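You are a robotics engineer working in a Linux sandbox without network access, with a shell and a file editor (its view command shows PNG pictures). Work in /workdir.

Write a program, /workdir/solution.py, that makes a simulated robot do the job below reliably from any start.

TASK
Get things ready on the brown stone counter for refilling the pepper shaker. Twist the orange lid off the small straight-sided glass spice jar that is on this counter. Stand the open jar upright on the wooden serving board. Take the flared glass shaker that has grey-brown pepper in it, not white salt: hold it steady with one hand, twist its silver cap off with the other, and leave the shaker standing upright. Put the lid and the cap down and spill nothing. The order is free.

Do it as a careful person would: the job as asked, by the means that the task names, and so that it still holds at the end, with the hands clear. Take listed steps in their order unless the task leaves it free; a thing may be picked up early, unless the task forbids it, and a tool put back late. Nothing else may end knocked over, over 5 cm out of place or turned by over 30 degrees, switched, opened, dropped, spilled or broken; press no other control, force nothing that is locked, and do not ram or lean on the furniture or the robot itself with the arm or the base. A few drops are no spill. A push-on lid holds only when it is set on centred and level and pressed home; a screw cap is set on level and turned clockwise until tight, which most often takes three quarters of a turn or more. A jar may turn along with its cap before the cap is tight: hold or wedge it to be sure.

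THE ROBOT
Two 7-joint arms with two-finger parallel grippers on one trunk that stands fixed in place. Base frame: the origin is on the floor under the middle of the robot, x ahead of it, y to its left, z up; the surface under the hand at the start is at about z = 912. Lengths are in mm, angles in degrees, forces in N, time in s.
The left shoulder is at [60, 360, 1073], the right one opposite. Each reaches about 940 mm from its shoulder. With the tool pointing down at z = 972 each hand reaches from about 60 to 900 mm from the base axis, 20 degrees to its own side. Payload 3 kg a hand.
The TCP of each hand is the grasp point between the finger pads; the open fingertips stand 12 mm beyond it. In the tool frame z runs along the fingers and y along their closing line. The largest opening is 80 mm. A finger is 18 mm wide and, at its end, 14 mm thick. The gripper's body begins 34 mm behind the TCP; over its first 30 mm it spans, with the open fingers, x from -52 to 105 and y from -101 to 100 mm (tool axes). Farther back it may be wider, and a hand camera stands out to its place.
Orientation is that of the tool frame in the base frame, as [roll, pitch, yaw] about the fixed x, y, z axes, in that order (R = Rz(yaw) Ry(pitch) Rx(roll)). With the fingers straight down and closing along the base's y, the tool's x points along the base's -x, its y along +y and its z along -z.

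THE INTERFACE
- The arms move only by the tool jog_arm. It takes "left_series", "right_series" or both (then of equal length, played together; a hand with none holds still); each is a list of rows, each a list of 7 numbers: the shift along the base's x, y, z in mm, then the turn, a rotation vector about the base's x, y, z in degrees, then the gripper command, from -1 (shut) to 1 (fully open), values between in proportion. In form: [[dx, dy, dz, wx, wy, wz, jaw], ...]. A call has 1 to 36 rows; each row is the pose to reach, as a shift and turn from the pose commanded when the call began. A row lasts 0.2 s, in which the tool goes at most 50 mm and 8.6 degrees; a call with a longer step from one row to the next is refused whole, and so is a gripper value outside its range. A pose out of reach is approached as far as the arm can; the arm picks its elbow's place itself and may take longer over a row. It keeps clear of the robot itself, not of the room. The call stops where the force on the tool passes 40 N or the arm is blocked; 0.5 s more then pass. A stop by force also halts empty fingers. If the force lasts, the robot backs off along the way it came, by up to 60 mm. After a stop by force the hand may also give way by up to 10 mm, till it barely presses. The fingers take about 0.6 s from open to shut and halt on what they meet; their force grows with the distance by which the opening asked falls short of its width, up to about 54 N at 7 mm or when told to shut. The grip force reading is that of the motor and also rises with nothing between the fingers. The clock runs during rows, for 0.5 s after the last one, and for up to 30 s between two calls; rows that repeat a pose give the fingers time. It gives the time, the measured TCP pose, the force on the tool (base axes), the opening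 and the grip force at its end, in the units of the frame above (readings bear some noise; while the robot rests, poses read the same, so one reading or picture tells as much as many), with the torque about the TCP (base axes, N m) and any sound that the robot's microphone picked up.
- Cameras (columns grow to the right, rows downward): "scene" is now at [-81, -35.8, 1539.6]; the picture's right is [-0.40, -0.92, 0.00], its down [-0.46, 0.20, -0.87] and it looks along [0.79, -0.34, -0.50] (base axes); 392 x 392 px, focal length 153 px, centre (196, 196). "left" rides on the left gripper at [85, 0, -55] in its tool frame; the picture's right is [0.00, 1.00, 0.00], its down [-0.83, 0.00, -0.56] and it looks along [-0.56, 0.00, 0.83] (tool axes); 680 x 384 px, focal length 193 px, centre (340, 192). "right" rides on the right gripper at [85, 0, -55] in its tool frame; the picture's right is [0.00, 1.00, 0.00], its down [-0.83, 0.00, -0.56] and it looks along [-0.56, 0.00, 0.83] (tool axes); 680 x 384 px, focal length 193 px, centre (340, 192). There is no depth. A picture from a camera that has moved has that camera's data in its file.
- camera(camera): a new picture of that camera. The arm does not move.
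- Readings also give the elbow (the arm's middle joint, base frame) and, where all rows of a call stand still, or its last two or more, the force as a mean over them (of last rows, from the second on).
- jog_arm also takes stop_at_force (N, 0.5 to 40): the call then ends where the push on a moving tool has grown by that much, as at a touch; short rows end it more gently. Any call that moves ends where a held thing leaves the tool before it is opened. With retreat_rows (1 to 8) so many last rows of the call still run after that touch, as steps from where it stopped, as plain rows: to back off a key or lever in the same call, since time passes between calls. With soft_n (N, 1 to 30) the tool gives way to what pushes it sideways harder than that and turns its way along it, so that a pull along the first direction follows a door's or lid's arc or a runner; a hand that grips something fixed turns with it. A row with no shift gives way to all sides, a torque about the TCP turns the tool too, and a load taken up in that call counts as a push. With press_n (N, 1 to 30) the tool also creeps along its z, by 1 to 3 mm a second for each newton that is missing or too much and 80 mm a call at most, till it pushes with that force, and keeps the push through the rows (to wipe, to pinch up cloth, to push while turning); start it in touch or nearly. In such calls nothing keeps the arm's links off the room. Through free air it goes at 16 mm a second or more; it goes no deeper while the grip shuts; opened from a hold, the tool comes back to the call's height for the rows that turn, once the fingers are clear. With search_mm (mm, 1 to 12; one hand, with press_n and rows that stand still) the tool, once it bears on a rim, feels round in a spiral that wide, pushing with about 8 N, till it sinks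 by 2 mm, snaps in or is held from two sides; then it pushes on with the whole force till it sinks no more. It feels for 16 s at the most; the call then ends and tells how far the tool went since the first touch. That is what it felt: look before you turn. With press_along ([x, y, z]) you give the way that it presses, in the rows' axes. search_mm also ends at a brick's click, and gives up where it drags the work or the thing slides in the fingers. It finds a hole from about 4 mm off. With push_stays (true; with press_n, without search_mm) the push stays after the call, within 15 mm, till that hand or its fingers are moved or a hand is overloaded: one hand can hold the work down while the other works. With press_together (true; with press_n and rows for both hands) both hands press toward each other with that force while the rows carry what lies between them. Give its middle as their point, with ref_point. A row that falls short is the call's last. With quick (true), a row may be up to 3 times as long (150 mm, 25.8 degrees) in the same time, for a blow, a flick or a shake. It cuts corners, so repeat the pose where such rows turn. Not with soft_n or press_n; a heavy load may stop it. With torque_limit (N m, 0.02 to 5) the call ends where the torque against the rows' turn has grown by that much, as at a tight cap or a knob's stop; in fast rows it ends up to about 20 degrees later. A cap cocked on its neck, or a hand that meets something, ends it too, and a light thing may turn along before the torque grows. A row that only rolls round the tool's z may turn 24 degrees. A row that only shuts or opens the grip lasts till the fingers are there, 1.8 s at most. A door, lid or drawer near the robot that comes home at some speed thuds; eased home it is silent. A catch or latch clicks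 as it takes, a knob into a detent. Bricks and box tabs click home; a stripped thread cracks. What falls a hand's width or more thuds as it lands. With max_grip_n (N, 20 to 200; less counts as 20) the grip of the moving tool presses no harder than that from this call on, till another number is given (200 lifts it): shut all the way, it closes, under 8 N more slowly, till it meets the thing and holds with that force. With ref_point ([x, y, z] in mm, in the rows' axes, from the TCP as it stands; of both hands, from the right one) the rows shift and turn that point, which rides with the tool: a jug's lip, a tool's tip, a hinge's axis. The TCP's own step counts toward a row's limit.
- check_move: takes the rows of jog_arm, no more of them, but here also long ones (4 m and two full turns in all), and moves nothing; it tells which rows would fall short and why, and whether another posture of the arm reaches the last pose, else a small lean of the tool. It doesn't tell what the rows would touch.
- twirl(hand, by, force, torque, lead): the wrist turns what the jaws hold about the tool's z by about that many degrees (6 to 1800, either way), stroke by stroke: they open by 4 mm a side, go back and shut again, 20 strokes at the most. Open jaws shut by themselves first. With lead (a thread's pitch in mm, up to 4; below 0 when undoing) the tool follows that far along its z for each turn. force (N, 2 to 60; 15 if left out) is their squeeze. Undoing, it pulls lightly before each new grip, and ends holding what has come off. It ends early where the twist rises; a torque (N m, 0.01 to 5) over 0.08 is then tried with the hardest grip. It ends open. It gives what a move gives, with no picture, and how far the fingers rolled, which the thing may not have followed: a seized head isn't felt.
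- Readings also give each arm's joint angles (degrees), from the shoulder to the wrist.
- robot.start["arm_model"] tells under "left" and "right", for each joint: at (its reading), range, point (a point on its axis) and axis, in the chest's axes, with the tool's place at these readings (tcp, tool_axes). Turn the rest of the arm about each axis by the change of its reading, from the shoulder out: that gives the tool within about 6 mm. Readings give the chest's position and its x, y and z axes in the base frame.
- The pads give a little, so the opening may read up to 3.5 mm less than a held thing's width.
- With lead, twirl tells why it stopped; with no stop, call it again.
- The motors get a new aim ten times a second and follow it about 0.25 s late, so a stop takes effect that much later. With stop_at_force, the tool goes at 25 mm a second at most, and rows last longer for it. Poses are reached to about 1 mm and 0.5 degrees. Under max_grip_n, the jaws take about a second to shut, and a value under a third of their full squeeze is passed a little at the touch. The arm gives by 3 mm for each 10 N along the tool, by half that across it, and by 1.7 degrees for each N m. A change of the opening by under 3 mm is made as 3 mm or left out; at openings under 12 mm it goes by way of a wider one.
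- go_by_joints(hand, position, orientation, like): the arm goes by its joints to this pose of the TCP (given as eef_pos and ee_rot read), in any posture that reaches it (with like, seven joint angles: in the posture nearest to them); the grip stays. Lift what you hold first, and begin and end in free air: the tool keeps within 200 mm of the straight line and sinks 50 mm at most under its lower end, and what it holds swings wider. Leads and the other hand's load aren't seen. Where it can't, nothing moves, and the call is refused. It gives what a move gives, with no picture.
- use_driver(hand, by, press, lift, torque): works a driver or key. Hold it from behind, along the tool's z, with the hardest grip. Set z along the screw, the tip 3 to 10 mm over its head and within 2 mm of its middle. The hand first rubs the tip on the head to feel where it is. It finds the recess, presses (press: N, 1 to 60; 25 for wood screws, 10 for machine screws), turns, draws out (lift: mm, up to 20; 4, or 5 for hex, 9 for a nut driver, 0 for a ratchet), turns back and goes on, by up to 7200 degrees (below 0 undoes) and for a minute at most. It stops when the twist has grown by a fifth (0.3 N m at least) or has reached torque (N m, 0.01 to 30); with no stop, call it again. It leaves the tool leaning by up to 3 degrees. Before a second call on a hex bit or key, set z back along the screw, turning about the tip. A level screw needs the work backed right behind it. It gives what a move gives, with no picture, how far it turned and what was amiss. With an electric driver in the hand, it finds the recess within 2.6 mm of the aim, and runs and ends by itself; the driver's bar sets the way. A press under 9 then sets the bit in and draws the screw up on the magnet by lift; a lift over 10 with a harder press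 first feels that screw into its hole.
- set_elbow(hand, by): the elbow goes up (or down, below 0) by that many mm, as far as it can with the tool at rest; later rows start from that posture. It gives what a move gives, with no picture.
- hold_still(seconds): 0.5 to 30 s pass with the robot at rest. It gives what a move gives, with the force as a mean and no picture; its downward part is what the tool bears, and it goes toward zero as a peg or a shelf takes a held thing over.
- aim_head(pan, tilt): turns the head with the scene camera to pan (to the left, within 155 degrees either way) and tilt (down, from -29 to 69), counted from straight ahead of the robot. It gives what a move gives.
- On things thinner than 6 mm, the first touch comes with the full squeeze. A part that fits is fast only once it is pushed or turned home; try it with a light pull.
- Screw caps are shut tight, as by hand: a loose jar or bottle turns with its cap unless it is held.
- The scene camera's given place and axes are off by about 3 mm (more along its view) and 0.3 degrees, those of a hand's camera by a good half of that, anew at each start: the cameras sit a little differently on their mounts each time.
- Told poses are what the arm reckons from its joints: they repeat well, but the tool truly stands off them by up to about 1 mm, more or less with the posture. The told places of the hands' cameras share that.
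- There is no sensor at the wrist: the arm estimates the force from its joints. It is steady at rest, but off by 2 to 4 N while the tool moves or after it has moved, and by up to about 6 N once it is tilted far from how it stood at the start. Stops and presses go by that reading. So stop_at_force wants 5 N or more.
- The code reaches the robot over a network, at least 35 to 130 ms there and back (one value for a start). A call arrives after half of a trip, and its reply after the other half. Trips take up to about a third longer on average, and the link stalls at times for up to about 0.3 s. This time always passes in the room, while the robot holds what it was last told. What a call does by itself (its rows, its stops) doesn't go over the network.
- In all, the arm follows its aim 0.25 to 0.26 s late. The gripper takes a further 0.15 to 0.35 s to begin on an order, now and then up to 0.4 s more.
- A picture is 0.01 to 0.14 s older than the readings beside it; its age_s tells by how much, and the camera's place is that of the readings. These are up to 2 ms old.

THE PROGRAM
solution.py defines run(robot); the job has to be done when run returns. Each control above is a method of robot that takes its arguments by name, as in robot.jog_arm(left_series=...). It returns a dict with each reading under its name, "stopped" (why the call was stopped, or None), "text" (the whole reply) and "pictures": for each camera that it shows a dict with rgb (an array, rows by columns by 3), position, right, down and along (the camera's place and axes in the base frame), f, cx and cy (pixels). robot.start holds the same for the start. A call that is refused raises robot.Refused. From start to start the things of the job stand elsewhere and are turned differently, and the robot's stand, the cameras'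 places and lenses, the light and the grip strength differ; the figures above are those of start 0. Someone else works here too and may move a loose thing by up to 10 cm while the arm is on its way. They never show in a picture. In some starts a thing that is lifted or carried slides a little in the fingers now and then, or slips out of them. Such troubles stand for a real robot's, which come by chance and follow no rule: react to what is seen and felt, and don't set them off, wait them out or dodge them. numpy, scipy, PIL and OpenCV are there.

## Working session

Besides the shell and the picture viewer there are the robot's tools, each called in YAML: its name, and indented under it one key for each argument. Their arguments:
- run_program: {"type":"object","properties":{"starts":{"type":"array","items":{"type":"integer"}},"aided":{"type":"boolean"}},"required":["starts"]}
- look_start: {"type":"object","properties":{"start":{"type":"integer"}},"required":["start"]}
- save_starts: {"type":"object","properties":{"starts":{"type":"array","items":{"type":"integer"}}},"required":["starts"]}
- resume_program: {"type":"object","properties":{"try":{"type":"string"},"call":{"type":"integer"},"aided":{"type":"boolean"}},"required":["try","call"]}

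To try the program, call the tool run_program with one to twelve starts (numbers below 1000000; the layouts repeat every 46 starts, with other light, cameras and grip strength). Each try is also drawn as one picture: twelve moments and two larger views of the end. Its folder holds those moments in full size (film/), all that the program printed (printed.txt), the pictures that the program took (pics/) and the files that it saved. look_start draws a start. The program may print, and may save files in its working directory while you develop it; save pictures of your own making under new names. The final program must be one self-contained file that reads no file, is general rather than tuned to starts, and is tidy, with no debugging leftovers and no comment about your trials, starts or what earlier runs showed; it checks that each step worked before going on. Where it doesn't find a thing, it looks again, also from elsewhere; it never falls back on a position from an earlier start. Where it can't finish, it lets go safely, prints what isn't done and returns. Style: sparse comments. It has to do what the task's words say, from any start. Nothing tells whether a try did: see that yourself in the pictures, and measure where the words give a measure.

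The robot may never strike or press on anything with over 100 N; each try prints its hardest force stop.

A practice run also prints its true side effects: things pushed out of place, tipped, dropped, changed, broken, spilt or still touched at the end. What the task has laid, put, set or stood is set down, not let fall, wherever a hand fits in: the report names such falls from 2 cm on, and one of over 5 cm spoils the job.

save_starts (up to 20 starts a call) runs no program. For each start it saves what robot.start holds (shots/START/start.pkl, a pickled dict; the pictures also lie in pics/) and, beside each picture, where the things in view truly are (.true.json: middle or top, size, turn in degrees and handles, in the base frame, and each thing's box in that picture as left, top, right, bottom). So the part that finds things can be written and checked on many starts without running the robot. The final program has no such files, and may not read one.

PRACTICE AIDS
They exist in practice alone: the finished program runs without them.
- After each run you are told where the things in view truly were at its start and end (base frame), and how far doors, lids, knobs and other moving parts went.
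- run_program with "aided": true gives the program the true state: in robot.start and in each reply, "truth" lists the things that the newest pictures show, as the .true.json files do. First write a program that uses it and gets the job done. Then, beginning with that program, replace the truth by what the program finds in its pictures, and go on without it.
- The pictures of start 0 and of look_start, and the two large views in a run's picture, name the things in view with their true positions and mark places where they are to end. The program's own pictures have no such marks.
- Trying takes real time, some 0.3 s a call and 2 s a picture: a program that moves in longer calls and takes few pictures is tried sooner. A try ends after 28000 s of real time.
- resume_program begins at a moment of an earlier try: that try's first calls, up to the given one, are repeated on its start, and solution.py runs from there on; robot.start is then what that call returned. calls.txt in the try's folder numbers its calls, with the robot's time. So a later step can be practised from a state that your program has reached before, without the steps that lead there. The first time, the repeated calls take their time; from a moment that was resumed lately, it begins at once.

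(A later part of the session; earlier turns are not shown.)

run_program:
  starts: [161,162,163,165,166,167,168,169,170,176,179,182]
  aided: false

```text
start 161: the program ran to its end; ended at 485 s after 341 calls; force stops 0; side effects: none; picture: runs/026_start161/film.png
truly, at the start (base frame, mm): spice jar middle [403.0, -245.0, 962.0], turned -74.0 degrees; wooden serving board middle [642.0, -220.0, 922.0], turned -89.0 degrees; pepper shaker middle [386.0, -438.0, 961.0], turned 11.0 degrees; stone counter spray trigger middle [481.0, -578.0, 1123.0], turned to -0.0 degrees (shut 0.0, open 24.0); pepper shaker cap middle [386.0, -438.0, 1007.0], turned 11.0 degrees; stone counter spray bottle middle [440.0, -583.0, 1034.0], turned -172.0 degrees; lid middle [403.0, -245.0, 1006.0], turned -74.0 degrees; blue sponge middle [279.0, -697.0, 991.0]; salt shaker cap middle [620.0, -302.0, 1027.0], turned -90.0 degrees; blue sponge middle [259.0, -708.0, 961.0]; clear plastic tub middle [255.0, -700.0, 962.0], turned -88.0 degrees; kettle whistle cap middle [700.0, 77.0, 1045.0], turned to -0.0 degrees (shut 0.0, open 70.0); salt shaker middle [620.0, -302.0, 981.0], turned -90.0 degrees; blue sponge middle [275.0, -694.0, 931.0]; tealight middle [610.0, -176.0, 943.0], turned -20.0 degrees; glass tealight holder middle [610.0, -176.0, 945.0], turned -90.0 degrees
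truly, at the end (base frame, mm): spice jar middle [590.0, -110.0, 982.0], turned -74.0 degrees; wooden serving board middle [642.0, -220.0, 922.0], turned -89.0 degrees; pepper shaker middle [381.0, -435.0, 961.0], turned 12.0 degrees; stone counter spray trigger middle [481.0, -578.0, 1123.0], turned to -0.0 degrees (shut 0.0, open 24.0); salt shaker cap middle [620.0, -302.0, 1027.0], turned -90.0 degrees; lid middle [483.0, -61.0, 921.0], turned -120.0 degrees; stone counter spray bottle middle [440.0, -583.0, 1034.0], turned -172.0 degrees; black serving spoon middle [756.0, -246.0, 1098.0], turned -169.0 degrees; pepper shaker cap middle [506.0, -399.0, 919.0], turned -85.0 degrees; salt shaker middle [620.0, -302.0, 981.0], turned -90.0 degrees; black nylon turner middle [789.0, -280.0, 1079.0], turned -155.0 degrees; tealight middle [610.0, -176.0, 943.0], turned -20.0 degrees; glass tealight holder middle [610.0, -176.0, 945.0], turned -90.0 degrees; grey turner middle [822.0, -287.0, 1086.0], turned -155.0 degrees; cream silicone spatula middle [763.0, -195.0, 1075.0], turned -147.0 degrees; wooden turner middle [845.0, -282.0, 1081.0], turned -155.0 degrees
truly, parts that move: stone counter spray trigger turns from 0 (shut) to 24 (open) degrees: -0 at the start, -0 to -0 on the way, -0 at the end; kettle whistle cap turns from 0 (shut) to 70 (open) degrees: -0 at the start, -0 to -0 on the way, -0 at the end; top counter drawer slides from 0 (shut) to 420 (open) mm: 0 at the start, 0 to 0 on the way, 0 at the end; cookbook back half turns from 172 (shut) to 0 (open) degrees: -0 at the start, -0 to -0 on the way, -0 at the end
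Done: both are open, and the jar stands on the board.

start 162: the program ran to its end; ended at 449 s after 340 calls; force stops 0; side effects: none; picture: runs/026_start162/film.png
truly, at the start (base frame, mm): spice jar middle [353.0, -87.0, 962.0], turned 43.0 degrees; wooden serving board middle [691.0, -169.0, 922.0], turned -88.0 degrees; pepper shaker middle [386.0, -308.0, 961.0], turned 93.0 degrees; kettle whistle cap middle [700.0, 77.0, 1045.0], turned to -0.0 degrees (shut 0.0, open 70.0); pepper shaker cap middle [386.0, -308.0, 1007.0], turned 93.0 degrees; stone counter spray bottle middle [440.0, -583.0, 1034.0], turned -172.0 degrees; kettle lid middle [700.0, 200.0, 1062.0], turned -90.0 degrees; stovetop kettle middle [700.0, 182.0, 1050.0], turned -90.0 degrees; steel whisk middle [849.0, -116.0, 1069.0], turned -155.0 degrees; cream silicone spatula middle [812.0, -144.0, 1075.0], turned -147.0 degrees; lid middle [353.0, -87.0, 1006.0], turned 43.0 degrees; right front knob middle [877.0, 51.0, 1127.0], turned to 0.0 degrees (shut 0.0, open 300.0); black serving spoon middle [805.0, -195.0, 1098.0], turned -169.0 degrees; tealight middle [659.0, -125.0, 943.0], turned -20.0 degrees; glass tealight holder middle [659.0, -125.0, 945.0], turned -90.0 degrees; dark brown spatula middle [831.0, -123.0, 1074.0], turned -99.0 degrees
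truly, at the end (base frame, mm): spice jar middle [640.0, -61.0, 982.0], turned 49.0 degrees; wooden serving board middle [691.0, -169.0, 922.0], turned -89.0 degrees; pepper shaker middle [446.0, -275.0, 961.0], turned 98.0 degrees; stone counter spray trigger middle [481.0, -578.0, 1123.0], turned to -0.0 degrees (shut 0.0, open 24.0); pepper shaker cap middle [386.0, -415.0, 919.0], turned 42.0 degrees; stone counter spray bottle middle [440.0, -583.0, 1034.0], turned -172.0 degrees; lid middle [490.0, -349.0, 921.0], turned 23.0 degrees; salt shaker cap middle [669.0, -251.0, 1027.0], turned -90.0 degrees; salt shaker middle [669.0, -251.0, 981.0], turned -90.0 degrees; black serving spoon middle [805.0, -195.0, 1098.0], turned -169.0 degrees; top counter drawer middle [592.0, -238.0, 747.0], slid to 0.0 (shut 0.0, open 420.0); black nylon turner middle [838.0, -229.0, 1079.0], turned -155.0 degrees; pepper mill top middle [876.0, -610.0, 1040.0], turned to 0.0 degrees (shut 0.0, open 360.0); tealight middle [659.0, -125.0, 943.0], turned -20.0 degrees; glass tealight holder middle [659.0, -125.0, 945.0], turned -90.0 degrees; blue sponge middle [279.0, -697.0, 991.0]
truly, parts that move: kettle whistle cap turns from 0 (shut) to 70 (open) degrees: -0 at the start, -0 to -0 on the way, -0 at the end; right front knob turns from 0 (shut) to 300 (open) degrees: 0 at the start, 0 to 0 on the way, 0 at the end; top counter drawer slides from 0 (shut) to 420 (open) mm: 0 at the start, 0 to 0 on the way, 0 at the end; stone counter spray trigger turns from 0 (shut) to 24 (open) degrees: -0 at the start, -0 to -0 on the way, -0 at the end; cookbook back half turns from 172 (shut) to 0 (open) degrees: -0 at the start, -0 to -0 on the way, -0 at the end; pepper mill top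 turns from 0 (shut) to 360 (open) degrees: 0 at the start, 0 to 0 on the way, 0 at the end; right page weight turns from 0 (shut) to 250 (open) degrees: -0 at the start, -0 to -0 on the way, -0 at the end
Done: both are open, and the jar stands on the board.

start 163: the program ran to its end; ended at 472 s after 342 calls; force stops 0; side effects: none; picture: runs/026_start163/film.png
truly, at the start (base frame, mm): spice jar middle [377.0, -160.0, 962.0], turned -69.0 degrees; wooden serving board middle [691.0, -300.0, 922.0], turned -89.0 degrees; pepper shaker middle [539.0, -413.0, 961.0], turned 49.0 degrees; stone counter spray trigger middle [481.0, -578.0, 1123.0], turned to -0.0 degrees (shut 0.0, open 24.0); stone counter spray bottle middle [440.0, -583.0, 1034.0], turned -172.0 degrees; pepper shaker cap middle [539.0, -413.0, 1007.0], turned 49.0 degrees; lid middle [377.0, -160.0, 1006.0], turned -69.0 degrees; salt shaker cap middle [669.0, -382.0, 1027.0], turned -90.0 degrees; kettle whistle cap middle [700.0, 77.0, 1045.0], turned to -0.0 degrees (shut 0.0, open 70.0); salt shaker middle [669.0, -382.0, 981.0], turned -90.0 degrees; black serving spoon middle [805.0, -326.0, 1098.0], turned -169.0 degrees; blue sponge middle [279.0, -697.0, 991.0]; kettle lid middle [700.0, 200.0, 1062.0], turned -90.0 degrees; tealight middle [659.0, -256.0, 943.0], turned -20.0 degrees; glass tealight holder middle [659.0, -256.0, 945.0], turned -90.0 degrees; cream silicone spatula middle [811.0, -275.0, 1075.0], turned -147.0 degrees
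truly, at the end (base frame, mm): spice jar middle [638.0, -194.0, 982.0], turned -73.0 degrees; wooden serving board middle [691.0, -300.0, 922.0], turned -89.0 degrees; pepper shaker middle [538.0, -415.0, 961.0], turned 45.0 degrees; stone counter spray trigger middle [481.0, -578.0, 1123.0], turned to -0.0 degrees (shut 0.0, open 24.0); salt shaker cap middle [669.0, -382.0, 1027.0], turned -90.0 degrees; lid middle [501.0, -86.0, 921.0], turned -110.0 degrees; stone counter spray bottle middle [440.0, -583.0, 1034.0], turned -172.0 degrees; pepper shaker cap middle [383.0, -451.0, 919.0], turned -71.0 degrees; black serving spoon middle [805.0, -326.0, 1098.0], turned -169.0 degrees; salt shaker middle [669.0, -382.0, 981.0], turned -90.0 degrees; cream silicone spatula middle [811.0, -275.0, 1075.0], turned -147.0 degrees; black nylon turner middle [838.0, -360.0, 1079.0], turned -155.0 degrees; tealight middle [659.0, -256.0, 943.0], turned -20.0 degrees; glass tealight holder middle [659.0, -256.0, 945.0], turned -90.0 degrees; grey turner middle [871.0, -367.0, 1086.0], turned -155.0 degrees; steel whisk middle [849.0, -247.0, 1069.0], turned -155.0 degrees
truly, parts that move: stone counter spray trigger turns from 0 (shut) to 24 (open) degrees: -0 at the start, -0 to -0 on the way, -0 at the end; kettle whistle cap turns from 0 (shut) to 70 (open) degrees: -0 at the start, -0 to -0 on the way, -0 at the end; top counter drawer slides from 0 (shut) to 420 (open) mm: 0 at the start, 0 to 0 on the way, 0 at the end; cookbook back half turns from 172 (shut) to 0 (open) degrees: -0 at the start, -0 to -0 on the way, -0 at the end; right front knob turns from 0 (shut) to 300 (open) degrees: 0 at the start, 0 to 0 on the way, 0 at the end; right rear knob turns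 from 0 (shut) to 300 (open) degrees: 0 at the start, 0 to 0 on the way, 0 at the end; right page weight turns from 0 (shut) to 250 (open) degrees: -0 at the start, -0 to -0 on the way, -0 at the end
Done: both are open, and the jar stands on the board.

start 165: the program ran to its end; ended at 437 s after 334 calls; force stops 0; side effects: none; picture: runs/026_start165/film.png
truly, at the start (base frame, mm): spice jar middle [411.0, -65.0, 962.0], turned 98.0 degrees; wooden serving board middle [631.0, -220.0, 922.0], turned -88.0 degrees; pepper shaker middle [450.0, -200.0, 961.0], turned -49.0 degrees; stone counter spray trigger middle [481.0, -578.0, 1123.0], turned to -0.0 degrees (shut 0.0, open 24.0); salt shaker cap middle [609.0, -302.0, 1027.0], turned -90.0 degrees; black serving spoon middle [745.0, -246.0, 1098.0], turned -169.0 degrees; pepper shaker cap middle [450.0, -200.0, 1007.0], turned -49.0 degrees; lid middle [411.0, -65.0, 1006.0], turned 98.0 degrees; kettle whistle cap middle [700.0, 77.0, 1045.0], turned to -0.0 degrees (shut 0.0, open 70.0); salt shaker middle [609.0, -302.0, 981.0], turned -90.0 degrees; stone counter spray bottle middle [440.0, -583.0, 1034.0], turned -172.0 degrees; kettle lid middle [700.0, 200.0, 1062.0], turned -90.0 degrees; cream silicone spatula middle [752.0, -195.0, 1075.0], turned -147.0 degrees; black nylon turner middle [778.0, -280.0, 1079.0], turned -155.0 degrees; grey turner middle [811.0, -287.0, 1086.0], turned -155.0 degrees; stovetop kettle middle [700.0, 182.0, 1050.0], turned -90.0 degrees
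truly, at the end (base frame, mm): spice jar middle [576.0, -115.0, 982.0], turned 75.0 degrees; wooden serving board middle [631.0, -220.0, 922.0], turned -89.0 degrees; pepper shaker middle [444.0, -199.0, 961.0], turned -52.0 degrees; stone counter spray trigger middle [481.0, -578.0, 1123.0], turned to -0.0 degrees (shut 0.0, open 24.0); pepper shaker cap middle [444.0, -354.0, 919.0], turned -95.0 degrees; lid middle [383.0, -414.0, 921.0], turned -19.0 degrees; salt shaker cap middle [609.0, -302.0, 1027.0], turned -90.0 degrees; stone counter spray bottle middle [440.0, -583.0, 1034.0], turned -172.0 degrees; black serving spoon middle [745.0, -246.0, 1098.0], turned -169.0 degrees; salt shaker middle [609.0, -302.0, 981.0], turned -90.0 degrees; black nylon turner middle [778.0, -280.0, 1079.0], turned -155.0 degrees; tealight middle [599.0, -176.0, 943.0], turned -20.0 degrees; glass tealight holder middle [599.0, -176.0, 945.0], turned -90.0 degrees; grey turner middle [811.0, -287.0, 1086.0], turned -155.0 degrees; cream silicone spatula middle [752.0, -195.0, 1075.0], turned -147.0 degrees; wooden turner middle [834.0, -282.0, 1081.0], turned -155.0 degrees
truly, parts that move: stone counter spray trigger turns from 0 (shut) to 24 (open) degrees: -0 at the start, -0 to -0 on the way, -0 at the end; kettle whistle cap turns from 0 (shut) to 70 (open) degrees: -0 at the start, -0 to -0 on the way, -0 at the end; top counter drawer slides from 0 (shut) to 420 (open) mm: 0 at the start, 0 to 0 on the way, 0 at the end; right page weight turns from 0 (shut) to 250 (open) degrees: -0 at the start, -0 to -0 on the way, -0 at the end; cookbook back half turns from 172 (shut) to 0 (open) degrees: -0 at the start, -0 to -0 on the way, -0 at the end
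Done: both are open, and the jar stands on the board.

start 166: the program ran to its end; ended at 530 s after 360 calls; force stops 0; side effects: none; picture: runs/026_start166/film.png
truly, at the start (base frame, mm): spice jar middle [493.0, -361.0, 962.0], turned 91.0 degrees; wooden serving board middle [692.0, -270.0, 922.0], turned -88.0 degrees; pepper shaker middle [437.0, -545.0, 961.0], turned -43.0 degrees; stone counter spray trigger middle [531.0, -628.0, 1123.0], turned to -0.0 degrees (shut 0.0, open 24.0); pepper shaker cap middle [437.0, -545.0, 1007.0], turned -43.0 degrees; stone counter spray bottle middle [490.0, -633.0, 1034.0], turned -172.0 degrees; lid middle [493.0, -361.0, 1006.0], turned 91.0 degrees; kettle whistle cap middle [750.0, 27.0, 1045.0], turned to -0.0 degrees (shut 0.0, open 70.0); blue sponge middle [329.0, -747.0, 991.0]; kettle lid middle [750.0, 150.0, 1062.0], turned -90.0 degrees; salt shaker cap middle [670.0, -352.0, 1027.0], turned -90.0 degrees; tealight middle [660.0, -226.0, 943.0], turned -20.0 degrees; glass tealight holder middle [660.0, -226.0, 945.0], turned -90.0 degrees; cream silicone spatula middle [813.0, -245.0, 1075.0], turned -147.0 degrees; stovetop kettle middle [750.0, 132.0, 1050.0], turned -90.0 degrees; steel whisk middle [850.0, -217.0, 1069.0], turned -155.0 degrees
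truly, at the end (base frame, mm): spice jar middle [645.0, -159.0, 982.0], turned 98.0 degrees; wooden serving board middle [692.0, -270.0, 922.0], turned -89.0 degrees; pepper shaker middle [436.0, -531.0, 961.0], turned -87.0 degrees; stone counter spray trigger middle [531.0, -628.0, 1123.0], turned to -0.0 degrees (shut 0.0, open 24.0); salt shaker cap middle [670.0, -352.0, 1027.0], turned -90.0 degrees; stone counter spray bottle middle [490.0, -633.0, 1034.0], turned -172.0 degrees; black serving spoon middle [806.0, -296.0, 1098.0], turned -169.0 degrees; lid middle [580.0, -473.0, 921.0], turned 12.0 degrees; salt shaker middle [670.0, -352.0, 981.0], turned -90.0 degrees; pepper shaker cap middle [670.0, -504.0, 919.0], turned 161.0 degrees; black nylon turner middle [839.0, -330.0, 1079.0], turned -155.0 degrees; grey turner middle [872.0, -337.0, 1086.0], turned -155.0 degrees; cream silicone spatula middle [813.0, -245.0, 1075.0], turned -147.0 degrees; wooden turner middle [895.0, -332.0, 1081.0], turned -155.0 degrees; steel whisk middle [850.0, -217.0, 1069.0], turned -155.0 degrees; dark brown spatula middle [832.0, -224.0, 1074.0], turned -99.0 degrees
truly, parts that move: stone counter spray trigger turns from 0 (shut) to 24 (open) degrees: -0 at the start, -0 to -0 on the way, -0 at the end; kettle whistle cap turns from 0 (shut) to 70 (open) degrees: -0 at the start, -0 to -0 on the way, -0 at the end; right front knob turns from 0 (shut) to 300 (open) degrees: 0 at the start, 0 to 0 on the way, 0 at the end; top counter drawer slides from 0 (shut) to 420 (open) mm: 0 at the start, 0 to 0 on the way, 0 at the end
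Done: both are open, and the jar stands on the board.

start 167: the program ran to its end; ended at 452 s after 337 calls; force stops 0; side effects: none; picture: runs/026_start167/film.png
truly, at the start (base frame, mm): spice jar middle [505.0, -174.0, 962.0], turned -67.0 degrees; wooden serving board middle [699.0, -220.0, 922.0], turned -88.0 degrees; pepper shaker middle [437.0, -338.0, 961.0], turned -26.0 degrees; pepper shaker cap middle [437.0, -338.0, 1007.0], turned -26.0 degrees; stone counter spray trigger middle [531.0, -578.0, 1123.0], turned to -0.0 degrees (shut 0.0, open 24.0); lid middle [505.0, -174.0, 1006.0], turned -67.0 degrees; kettle whistle cap middle [750.0, 77.0, 1045.0], turned to -0.0 degrees (shut 0.0, open 70.0); stone counter spray bottle middle [490.0, -583.0, 1034.0], turned -172.0 degrees; cream silicone spatula middle [820.0, -195.0, 1075.0], turned -147.0 degrees; steel whisk middle [857.0, -167.0, 1069.0], turned -155.0 degrees; kettle lid middle [750.0, 200.0, 1062.0], turned -90.0 degrees; tealight middle [667.0, -176.0, 943.0], turned -20.0 degrees; glass tealight holder middle [667.0, -176.0, 945.0], turned -90.0 degrees; black serving spoon middle [813.0, -246.0, 1098.0], turned -169.0 degrees; tealight middle [725.0, -145.0, 944.0], turned -90.0 degrees; salt shaker cap middle [677.0, -302.0, 1027.0], turned -90.0 degrees
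truly, at the end (base frame, mm): spice jar middle [650.0, -110.0, 982.0], turned -102.0 degrees; wooden serving board middle [699.0, -220.0, 922.0], turned -89.0 degrees; pepper shaker middle [494.0, -295.0, 961.0], turned -26.0 degrees; stone counter spray trigger middle [531.0, -578.0, 1123.0], turned to -0.0 degrees (shut 0.0, open 24.0); salt shaker cap middle [677.0, -302.0, 1027.0], turned -90.0 degrees; stone counter spray bottle middle [490.0, -583.0, 1034.0], turned -172.0 degrees; pepper shaker cap middle [435.0, -415.0, 919.0], turned -78.0 degrees; black serving spoon middle [813.0, -246.0, 1098.0], turned -169.0 degrees; salt shaker middle [677.0, -302.0, 981.0], turned -90.0 degrees; lid middle [540.0, -371.0, 921.0], turned -140.0 degrees; black nylon turner middle [846.0, -280.0, 1079.0], turned -155.0 degrees; grey turner middle [879.0, -287.0, 1086.0], turned -155.0 degrees; cream silicone spatula middle [820.0, -195.0, 1075.0], turned -147.0 degrees; wooden turner middle [902.0, -282.0, 1081.0], turned -155.0 degrees; dark brown spatula middle [839.0, -174.0, 1074.0], turned -99.0 degrees; steel whisk middle [857.0, -167.0, 1069.0], turned -155.0 degrees
truly, parts that move: stone counter spray trigger turns from 0 (shut) to 24 (open) degrees: -0 at the start, -0 to -0 on the way, -0 at the end; kettle whistle cap turns from 0 (shut) to 70 (open) degrees: -0 at the start, -0 to -0 on the way, -0 at the end; pepper mill top turns from 0 (shut) to 360 (open) degrees: 0 at the start, 0 to 0 on the way, 0 at the end; top counter drawer slides from 0 (shut) to 420 (open) mm: 0 at the start, 0 to 0 on the way, 0 at the end; cookbook back half turns from 172 (shut) to 0 (open) degrees: -0 at the start, -0 to -0 on the way, -0 at the end
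Done: both are open, and the jar stands on the board.

start 168: the program ran to its end; ended at 485 s after 342 calls; force stops 0; side effects: none; picture: runs/026_start168/film.png
truly, at the start (base frame, mm): spice jar middle [434.0, -153.0, 962.0], turned 164.0 degrees; wooden serving board middle [655.0, -220.0, 922.0], turned -89.0 degrees; pepper shaker middle [501.0, -454.0, 961.0], turned -103.0 degrees; stone counter spray trigger middle [481.0, -578.0, 1123.0], turned to -0.0 degrees (shut 0.0, open 24.0); stone counter spray bottle middle [440.0, -583.0, 1034.0], turned -172.0 degrees; pepper shaker cap middle [501.0, -454.0, 1007.0], turned -103.0 degrees; lid middle [434.0, -153.0, 1006.0], turned 164.0 degrees; blue sponge middle [279.0, -697.0, 991.0]; kettle whistle cap middle [700.0, 77.0, 1045.0], turned to -0.0 degrees (shut 0.0, open 70.0); blue sponge middle [259.0, -708.0, 961.0]; clear plastic tub middle [255.0, -700.0, 962.0], turned -88.0 degrees; blue sponge middle [275.0, -694.0, 931.0]; salt shaker cap middle [633.0, -302.0, 1027.0], turned -90.0 degrees; kettle lid middle [700.0, 200.0, 1062.0], turned -90.0 degrees; steel whisk middle [813.0, -167.0, 1069.0], turned -155.0 degrees; cream silicone spatula middle [776.0, -195.0, 1075.0], turned -147.0 degrees
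truly, at the end (base frame, mm): spice jar middle [605.0, -110.0, 982.0], turned 165.0 degrees; wooden serving board middle [655.0, -220.0, 922.0], turned -89.0 degrees; pepper shaker middle [499.0, -455.0, 961.0], turned -73.0 degrees; stone counter spray trigger middle [481.0, -578.0, 1123.0], turned to -0.0 degrees (shut 0.0, open 24.0); salt shaker cap middle [633.0, -302.0, 1027.0], turned -90.0 degrees; stone counter spray bottle middle [440.0, -583.0, 1034.0], turned -172.0 degrees; lid middle [496.0, -66.0, 921.0], turned 124.0 degrees; pepper shaker cap middle [591.0, -446.0, 919.0], turned -159.0 degrees; black serving spoon middle [769.0, -246.0, 1098.0], turned -169.0 degrees; salt shaker middle [633.0, -302.0, 981.0], turned -90.0 degrees; black nylon turner middle [802.0, -280.0, 1079.0], turned -155.0 degrees; grey turner middle [835.0, -287.0, 1086.0], turned -155.0 degrees; cream silicone spatula middle [776.0, -195.0, 1075.0], turned -147.0 degrees; tealight middle [623.0, -176.0, 943.0], turned -20.0 degrees; glass tealight holder middle [623.0, -176.0, 945.0], turned -90.0 degrees; top counter drawer middle [592.0, -239.0, 747.0], slid to 0.0 (shut 0.0, open 420.0)
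truly, parts that move: stone counter spray trigger turns from 0 (shut) to 24 (open) degrees: -0 at the start, -0 to -0 on the way, -0 at the end; kettle whistle cap turns from 0 (shut) to 70 (open) degrees: -0 at the start, -0 to -0 on the way, -0 at the end; top counter drawer slides from 0 (shut) to 420 (open) mm: 0 at the start, 0 to 0 on the way, 0 at the end; right page weight turns from 0 (shut) to 250 (open) degrees: -0 at the start, -0 to -0 on the way, -0 at the end; cookbook back half turns from 172 (shut) to 0 (open) degrees: -0 at the start, -0 to -0 on the way, -0 at the end
Done: both are open, and the jar stands on the board.

start 169: the program ran to its end; ended at 454 s after 337 calls; force stops 0; side effects: none; picture: runs/026_start169/film.png
truly, at the start (base frame, mm): spice jar middle [397.0, -152.0, 962.0], turned -15.0 degrees; wooden serving board middle [691.0, -313.0, 922.0], turned -89.0 degrees; pepper shaker middle [500.0, -316.0, 961.0], turned 172.0 degrees; stone counter spray trigger middle [481.0, -578.0, 1123.0], turned to -0.0 degrees (shut 0.0, open 24.0); stone counter spray bottle middle [440.0, -583.0, 1034.0], turned -172.0 degrees; pepper shaker cap middle [500.0, -316.0, 1007.0], turned 172.0 degrees; kettle whistle cap middle [700.0, 77.0, 1045.0], turned to -0.0 degrees (shut 0.0, open 70.0); salt shaker cap middle [669.0, -395.0, 1027.0], turned -90.0 degrees; lid middle [397.0, -152.0, 1006.0], turned -15.0 degrees; salt shaker middle [669.0, -395.0, 981.0], turned -90.0 degrees; kettle lid middle [700.0, 200.0, 1062.0], turned -90.0 degrees; right front knob middle [877.0, 51.0, 1127.0], turned to 0.0 degrees (shut 0.0, open 300.0); stovetop kettle middle [700.0, 182.0, 1050.0], turned -90.0 degrees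; blue sponge middle [279.0, -697.0, 991.0]; steel whisk middle [849.0, -260.0, 1069.0], turned -155.0 degrees; right rear knob middle [877.0, 124.0, 1127.0], turned to 0.0 degrees (shut 0.0, open 300.0)
truly, at the end (base frame, mm): spice jar middle [644.0, -205.0, 982.0], turned -15.0 degrees; wooden serving board middle [691.0, -313.0, 922.0], turned -89.0 degrees; pepper shaker middle [499.0, -316.0, 961.0], turned 177.0 degrees; stone counter spray trigger middle [481.0, -578.0, 1123.0], turned to -0.0 degrees (shut 0.0, open 24.0); salt shaker cap middle [669.0, -395.0, 1027.0], turned -90.0 degrees; lid middle [384.0, -411.0, 921.0], turned -86.0 degrees; pepper shaker cap middle [492.0, -89.0, 919.0], turned 136.0 degrees; stone counter spray bottle middle [440.0, -583.0, 1034.0], turned -172.0 degrees; black serving spoon middle [805.0, -339.0, 1098.0], turned -169.0 degrees; salt shaker middle [669.0, -395.0, 981.0], turned -90.0 degrees; cream silicone spatula middle [811.0, -288.0, 1075.0], turned -147.0 degrees; black nylon turner middle [838.0, -373.0, 1079.0], turned -155.0 degrees; tealight middle [659.0, -269.0, 943.0], turned -20.0 degrees; glass tealight holder middle [659.0, -269.0, 945.0], turned -90.0 degrees; grey turner middle [871.0, -380.0, 1086.0], turned -155.0 degrees; steel whisk middle [849.0, -260.0, 1069.0], turned -155.0 degrees
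truly, parts that move: stone counter spray trigger turns from 0 (shut) to 24 (open) degrees: -0 at the start, -0 to -0 on the way, -0 at the end; kettle whistle cap turns from 0 (shut) to 70 (open) degrees: -0 at the start, -0 to -0 on the way, -0 at the end; right front knob turns from 0 (shut) to 300 (open) degrees: 0 at the start, 0 to 0 on the way, 0 at the end; right rear knob turns from 0 (shut) to 300 (open) degrees: 0 at the start, 0 to 0 on the way, 0 at the end; top counter drawer slides from 0 (shut) to 420 (open) mm: 0 at the start, 0 to 0 on the way, 0 at the end; cookbook back half turns from 172 (shut) to 0 (open) degrees: -0 at the start, -0 to -0 on the way, -0 at the end
Done: both are open, and the jar stands on the board.

start 170: the program ran to its end; ended at 480 s after 341 calls; force stops 0; side effects: none; picture: runs/026_start170/film.png
truly, at the start (base frame, mm): spice jar middle [401.0, -250.0, 962.0], turned 77.0 degrees; wooden serving board middle [711.0, -220.0, 922.0], turned -89.0 degrees; pepper shaker middle [464.0, -467.0, 961.0], turned -104.0 degrees; stone counter spray trigger middle [531.0, -578.0, 1123.0], turned to -0.0 degrees (shut 0.0, open 24.0); pepper shaker cap middle [464.0, -467.0, 1007.0], turned -104.0 degrees; stone counter spray bottle middle [490.0, -583.0, 1034.0], turned -172.0 degrees; lid middle [401.0, -250.0, 1006.0], turned 77.0 degrees; blue sponge middle [329.0, -697.0, 991.0]; blue sponge middle [309.0, -708.0, 961.0]; clear plastic tub middle [305.0, -700.0, 962.0], turned -88.0 degrees; blue sponge middle [325.0, -694.0, 931.0]; salt shaker cap middle [689.0, -302.0, 1027.0], turned -90.0 degrees; kettle whistle cap middle [750.0, 77.0, 1045.0], turned to -0.0 degrees (shut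 0.0, open 70.0); salt shaker middle [689.0, -302.0, 981.0], turned -90.0 degrees
truly, at the end (base frame, mm): spice jar middle [660.0, -110.0, 982.0], turned 75.0 degrees; wooden serving board middle [711.0, -220.0, 922.0], turned -89.0 degrees; pepper shaker middle [467.0, -465.0, 961.0], turned -134.0 degrees; stone counter spray trigger middle [531.0, -578.0, 1123.0], turned to -0.0 degrees (shut 0.0, open 24.0); stone counter spray bottle middle [490.0, -583.0, 1034.0], turned -172.0 degrees; salt shaker cap middle [689.0, -302.0, 1027.0], turned -90.0 degrees; pepper shaker cap middle [590.0, -480.0, 919.0], turned -172.0 degrees; lid middle [585.0, -398.0, 921.0], turned -27.0 degrees; salt shaker middle [689.0, -302.0, 981.0], turned -90.0 degrees; black serving spoon middle [825.0, -246.0, 1098.0], turned -169.0 degrees; black nylon turner middle [858.0, -280.0, 1079.0], turned -155.0 degrees; cream silicone spatula middle [832.0, -195.0, 1075.0], turned -147.0 degrees; grey turner middle [891.0, -287.0, 1086.0], turned -155.0 degrees; wooden turner middle [914.0, -282.0, 1081.0], turned -155.0 degrees; tealight middle [679.0, -176.0, 943.0], turned -20.0 degrees; glass tealight holder middle [679.0, -176.0, 945.0], turned -90.0 degrees
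truly, parts that move: stone counter spray trigger turns from 0 (shut) to 24 (open) degrees: -0 at the start, -0 to -0 on the way, -0 at the end; kettle whistle cap turns from 0 (shut) to 70 (open) degrees: -0 at the start, -0 to -0 on the way, -0 at the end; pepper mill top turns from 0 (shut) to 360 (open) degrees: 0 at the start, 0 to 0 on the way, 0 at the end; top counter drawer slides from 0 (shut) to 420 (open) mm: 0 at the start, 0 to 0 on the way, 0 at the end; cookbook back half turns from 172 (shut) to 0 (open) degrees: -0 at the start, -0 to -0 on the way, -0 at the end
Done: both are open, and the jar stands on the board.

start 176: the program ran to its end; ended at 485 s after 352 calls; force stops 0; side effects: none; picture: runs/026_start176/film.png
truly, at the start (base frame, mm): spice jar middle [479.0, -363.0, 962.0], turned 134.0 degrees; wooden serving board middle [733.0, -300.0, 922.0], turned 88.0 degrees; pepper shaker middle [528.0, -465.0, 961.0], turned 10.0 degrees; lid middle [479.0, -363.0, 1006.0], turned 134.0 degrees; pepper shaker cap middle [528.0, -465.0, 1007.0], turned 10.0 degrees; stone counter spray trigger middle [581.0, -628.0, 1123.0], turned to -0.0 degrees (shut 0.0, open 24.0); stone counter spray bottle middle [540.0, -633.0, 1034.0], turned -172.0 degrees; blue sponge middle [379.0, -747.0, 991.0]; tealight middle [702.0, -373.0, 944.0], turned 86.0 degrees; glass tealight holder middle [702.0, -373.0, 945.0], turned 86.0 degrees; blue sponge middle [359.0, -758.0, 961.0]; clear plastic tub middle [355.0, -750.0, 962.0], turned -88.0 degrees; blue sponge middle [375.0, -744.0, 931.0]; salt shaker cap middle [760.0, -220.0, 1027.0], turned 86.0 degrees
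truly, at the end (base frame, mm): spice jar middle [700.0, -286.0, 982.0], turned 165.0 degrees; wooden serving board middle [733.0, -300.0, 922.0], turned 88.0 degrees; pepper shaker middle [517.0, -465.0, 961.0], turned -1.0 degrees; stone counter spray trigger middle [581.0, -628.0, 1123.0], turned to -0.0 degrees (shut 0.0, open 24.0); stone counter spray bottle middle [540.0, -633.0, 1034.0], turned -172.0 degrees; black serving spoon middle [905.0, -368.0, 1098.0], turned -169.0 degrees; pepper shaker cap middle [590.0, -511.0, 919.0], turned -46.0 degrees; tealight middle [702.0, -373.0, 944.0], turned 86.0 degrees; glass tealight holder middle [702.0, -373.0, 945.0], turned 86.0 degrees; lid middle [595.0, -134.0, 921.0], turned 95.0 degrees; tealight middle [762.0, -346.0, 943.0], turned 156.0 degrees; cream silicone spatula middle [912.0, -317.0, 1075.0], turned -147.0 degrees; glass tealight holder middle [762.0, -346.0, 945.0], turned 86.0 degrees; black nylon turner middle [938.0, -402.0, 1079.0], turned -155.0 degrees; salt shaker cap middle [760.0, -220.0, 1027.0], turned 86.0 degrees; grey turner middle [971.0, -409.0, 1086.0], turned -155.0 degrees
truly, parts that move: stone counter spray trigger turns from 0 (shut) to 24 (open) degrees: -0 at the start, -0 to -0 on the way, -0 at the end; kettle whistle cap turns from 0 (shut) to 70 (open) degrees: -0 at the start, -0 to -0 on the way, -0 at the end; right front knob turns from 0 (shut) to 300 (open) degrees: 0 at the start, 0 to 0 on the way, 0 at the end; right rear knob turns from 0 (shut) to 300 (open) degrees: 0 at the start, 0 to 0 on the way, 0 at the end; warming zone knob turns from 0 (shut) to 300 (open) degrees: 0 at the start, 0 to 0 on the way, 0 at the end; top counter drawer slides from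 0 (shut) to 420 (open) mm: 0 at the start, 0 to 0 on the way, 0 at the end
Done: both are open, and the jar stands on the board.

start 179: the program ran to its end; ended at 494 s after 358 calls; force stops 0; side effects: none; picture: runs/026_start179/film.png
truly, at the start (base frame, mm): spice jar middle [508.0, -296.0, 962.0], turned -73.0 degrees; wooden serving board middle [667.0, -276.0, 922.0], turned -93.0 degrees; pepper shaker middle [537.0, -510.0, 961.0], turned -89.0 degrees; stone counter spray trigger middle [531.0, -628.0, 1123.0], turned to -0.0 degrees (shut 0.0, open 24.0); lid middle [508.0, -296.0, 1006.0], turned -73.0 degrees; pepper shaker cap middle [537.0, -510.0, 1007.0], turned -89.0 degrees; stone counter spray bottle middle [490.0, -633.0, 1034.0], turned -172.0 degrees; salt shaker cap middle [639.0, -356.0, 1027.0], turned -94.0 degrees; kettle whistle cap middle [750.0, 27.0, 1045.0], turned to -0.0 degrees (shut 0.0, open 70.0); salt shaker middle [639.0, -356.0, 981.0], turned -94.0 degrees; kettle lid middle [750.0, 150.0, 1062.0], turned -90.0 degrees; tealight middle [639.0, -230.0, 943.0], turned -24.0 degrees; glass tealight holder middle [639.0, -230.0, 945.0], turned -94.0 degrees; tealight middle [699.0, -203.0, 944.0], turned -94.0 degrees; glass tealight holder middle [699.0, -203.0, 945.0], turned -94.0 degrees; stovetop kettle middle [750.0, 132.0, 1050.0], turned -90.0 degrees
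truly, at the end (base frame, mm): spice jar middle [630.0, -160.0, 982.0], turned -66.0 degrees; wooden serving board middle [667.0, -276.0, 922.0], turned -93.0 degrees; pepper shaker middle [535.0, -496.0, 961.0], turned -56.0 degrees; stone counter spray trigger middle [531.0, -628.0, 1123.0], turned to -0.0 degrees (shut 0.0, open 24.0); salt shaker cap middle [639.0, -356.0, 1027.0], turned -95.0 degrees; stone counter spray bottle middle [490.0, -633.0, 1034.0], turned -172.0 degrees; lid middle [540.0, -108.0, 921.0], turned -101.0 degrees; black serving spoon middle [855.0, -369.0, 1098.0], turned -169.0 degrees; salt shaker middle [639.0, -356.0, 981.0], turned -95.0 degrees; pepper shaker cap middle [644.0, -495.0, 919.0], turned -139.0 degrees; cream silicone spatula middle [862.0, -318.0, 1075.0], turned -147.0 degrees; black nylon turner middle [888.0, -403.0, 1079.0], turned -155.0 degrees; grey turner middle [921.0, -410.0, 1086.0], turned -155.0 degrees; steel whisk middle [899.0, -290.0, 1069.0], turned -155.0 degrees; tealight middle [639.0, -230.0, 943.0], turned -25.0 degrees; glass tealight holder middle [639.0, -230.0, 945.0], turned -95.0 degrees
truly, parts that move: stone counter spray trigger turns from 0 (shut) to 24 (open) degrees: -0 at the start, -0 to -0 on the way, -0 at the end; kettle whistle cap turns from 0 (shut) to 70 (open) degrees: -0 at the start, -0 to -0 on the way, -0 at the end; right front knob turns from 0 (shut) to 300 (open) degrees: 0 at the start, 0 to 0 on the way, 0 at the end; right rear knob turns from 0 (shut) to 300 (open) degrees: 0 at the start, 0 to 0 on the way, 0 at the end; top counter drawer slides from 0 (shut) to 420 (open) mm: 0 at the start, 0 to 0 on the way, 0 at the end; warming zone knob turns from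 0 (shut) to 300 (open) degrees: 0 at the start, 0 to 0 on the way, 0 at the end
Done: both are open, and the jar stands on the board.

start 182: the program ran to its end; ended at 515 s after 357 calls; force stops 0; side effects: none; picture: runs/026_start182/film.png
truly, at the start (base frame, mm): spice jar middle [455.0, -91.0, 962.0], turned -135.0 degrees; wooden serving board middle [741.0, -339.0, 922.0], turned -89.0 degrees; pepper shaker middle [531.0, -538.0, 961.0], turned -88.0 degrees; lid middle [455.0, -91.0, 1006.0], turned -135.0 degrees; stone counter spray trigger middle [531.0, -628.0, 1123.0], turned to -0.0 degrees (shut 0.0, open 24.0); pepper shaker cap middle [531.0, -538.0, 1007.0], turned -88.0 degrees; stone counter spray bottle middle [490.0, -633.0, 1034.0], turned -172.0 degrees; kettle whistle cap middle [750.0, 27.0, 1045.0], turned to -0.0 degrees (shut 0.0, open 70.0); salt shaker cap middle [719.0, -421.0, 1027.0], turned -90.0 degrees; kettle lid middle [750.0, 150.0, 1062.0], turned -90.0 degrees; blue sponge middle [329.0, -747.0, 991.0]; stovetop kettle middle [750.0, 132.0, 1050.0], turned -90.0 degrees; salt shaker middle [719.0, -421.0, 981.0], turned -90.0 degrees; blue sponge middle [309.0, -758.0, 961.0]; clear plastic tub middle [305.0, -750.0, 962.0], turned -88.0 degrees; blue sponge middle [325.0, -744.0, 931.0]
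truly, at the end (base frame, mm): spice jar middle [696.0, -230.0, 982.0], turned -135.0 degrees; wooden serving board middle [741.0, -339.0, 922.0], turned -89.0 degrees; pepper shaker middle [533.0, -493.0, 961.0], turned -47.0 degrees; stone counter spray trigger middle [531.0, -628.0, 1123.0], turned to -0.0 degrees (shut 0.0, open 24.0); salt shaker cap middle [719.0, -421.0, 1027.0], turned -90.0 degrees; stone counter spray bottle middle [490.0, -633.0, 1034.0], turned -172.0 degrees; black serving spoon middle [855.0, -365.0, 1098.0], turned -169.0 degrees; salt shaker middle [719.0, -421.0, 981.0], turned -90.0 degrees; pepper shaker cap middle [635.0, -549.0, 919.0], turned -161.0 degrees; cream silicone spatula middle [861.0, -314.0, 1075.0], turned -147.0 degrees; black nylon turner middle [888.0, -399.0, 1079.0], turned -155.0 degrees; tealight middle [709.0, -295.0, 943.0], turned -20.0 degrees; grey turner middle [921.0, -406.0, 1086.0], turned -155.0 degrees; glass tealight holder middle [709.0, -295.0, 945.0], turned -90.0 degrees; steel whisk middle [899.0, -286.0, 1069.0], turned -155.0 degrees; wooden turner middle [944.0, -401.0, 1081.0], turned -155.0 degrees
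truly, parts that move: stone counter spray trigger turns from 0 (shut) to 24 (open) degrees: -0 at the start, -0 to -0 on the way, -0 at the end; kettle whistle cap turns from 0 (shut) to 70 (open) degrees: -0 at the start, -0 to -0 on the way, -0 at the end; right front knob turns from 0 (shut) to 300 (open) degrees: 0 at the start, 0 to 0 on the way, 0 at the end; right rear knob turns from 0 (shut) to 300 (open) degrees: 0 at the start, 0 to 0 on the way, 0 at the end; warming zone knob turns from 0 (shut) to 300 (open) degrees: 0 at the start, 0 to 0 on the way, 0 at the end; top counter drawer slides from 0 (shut) to 420 (open) mm: 0 at the start, 0 to 0 on the way, 0 at the end; pepper mill top turns from 0 (shut) to 360 (open) degrees: 0 at the start, 0 to 0 on the way, 0 at the end; right page weight turns from 0 (shut) to 250 (open) degrees: -0 at the start, -0 to -0 on the way, -0 at the end
Done: both are open, and the jar stands on the board.
```

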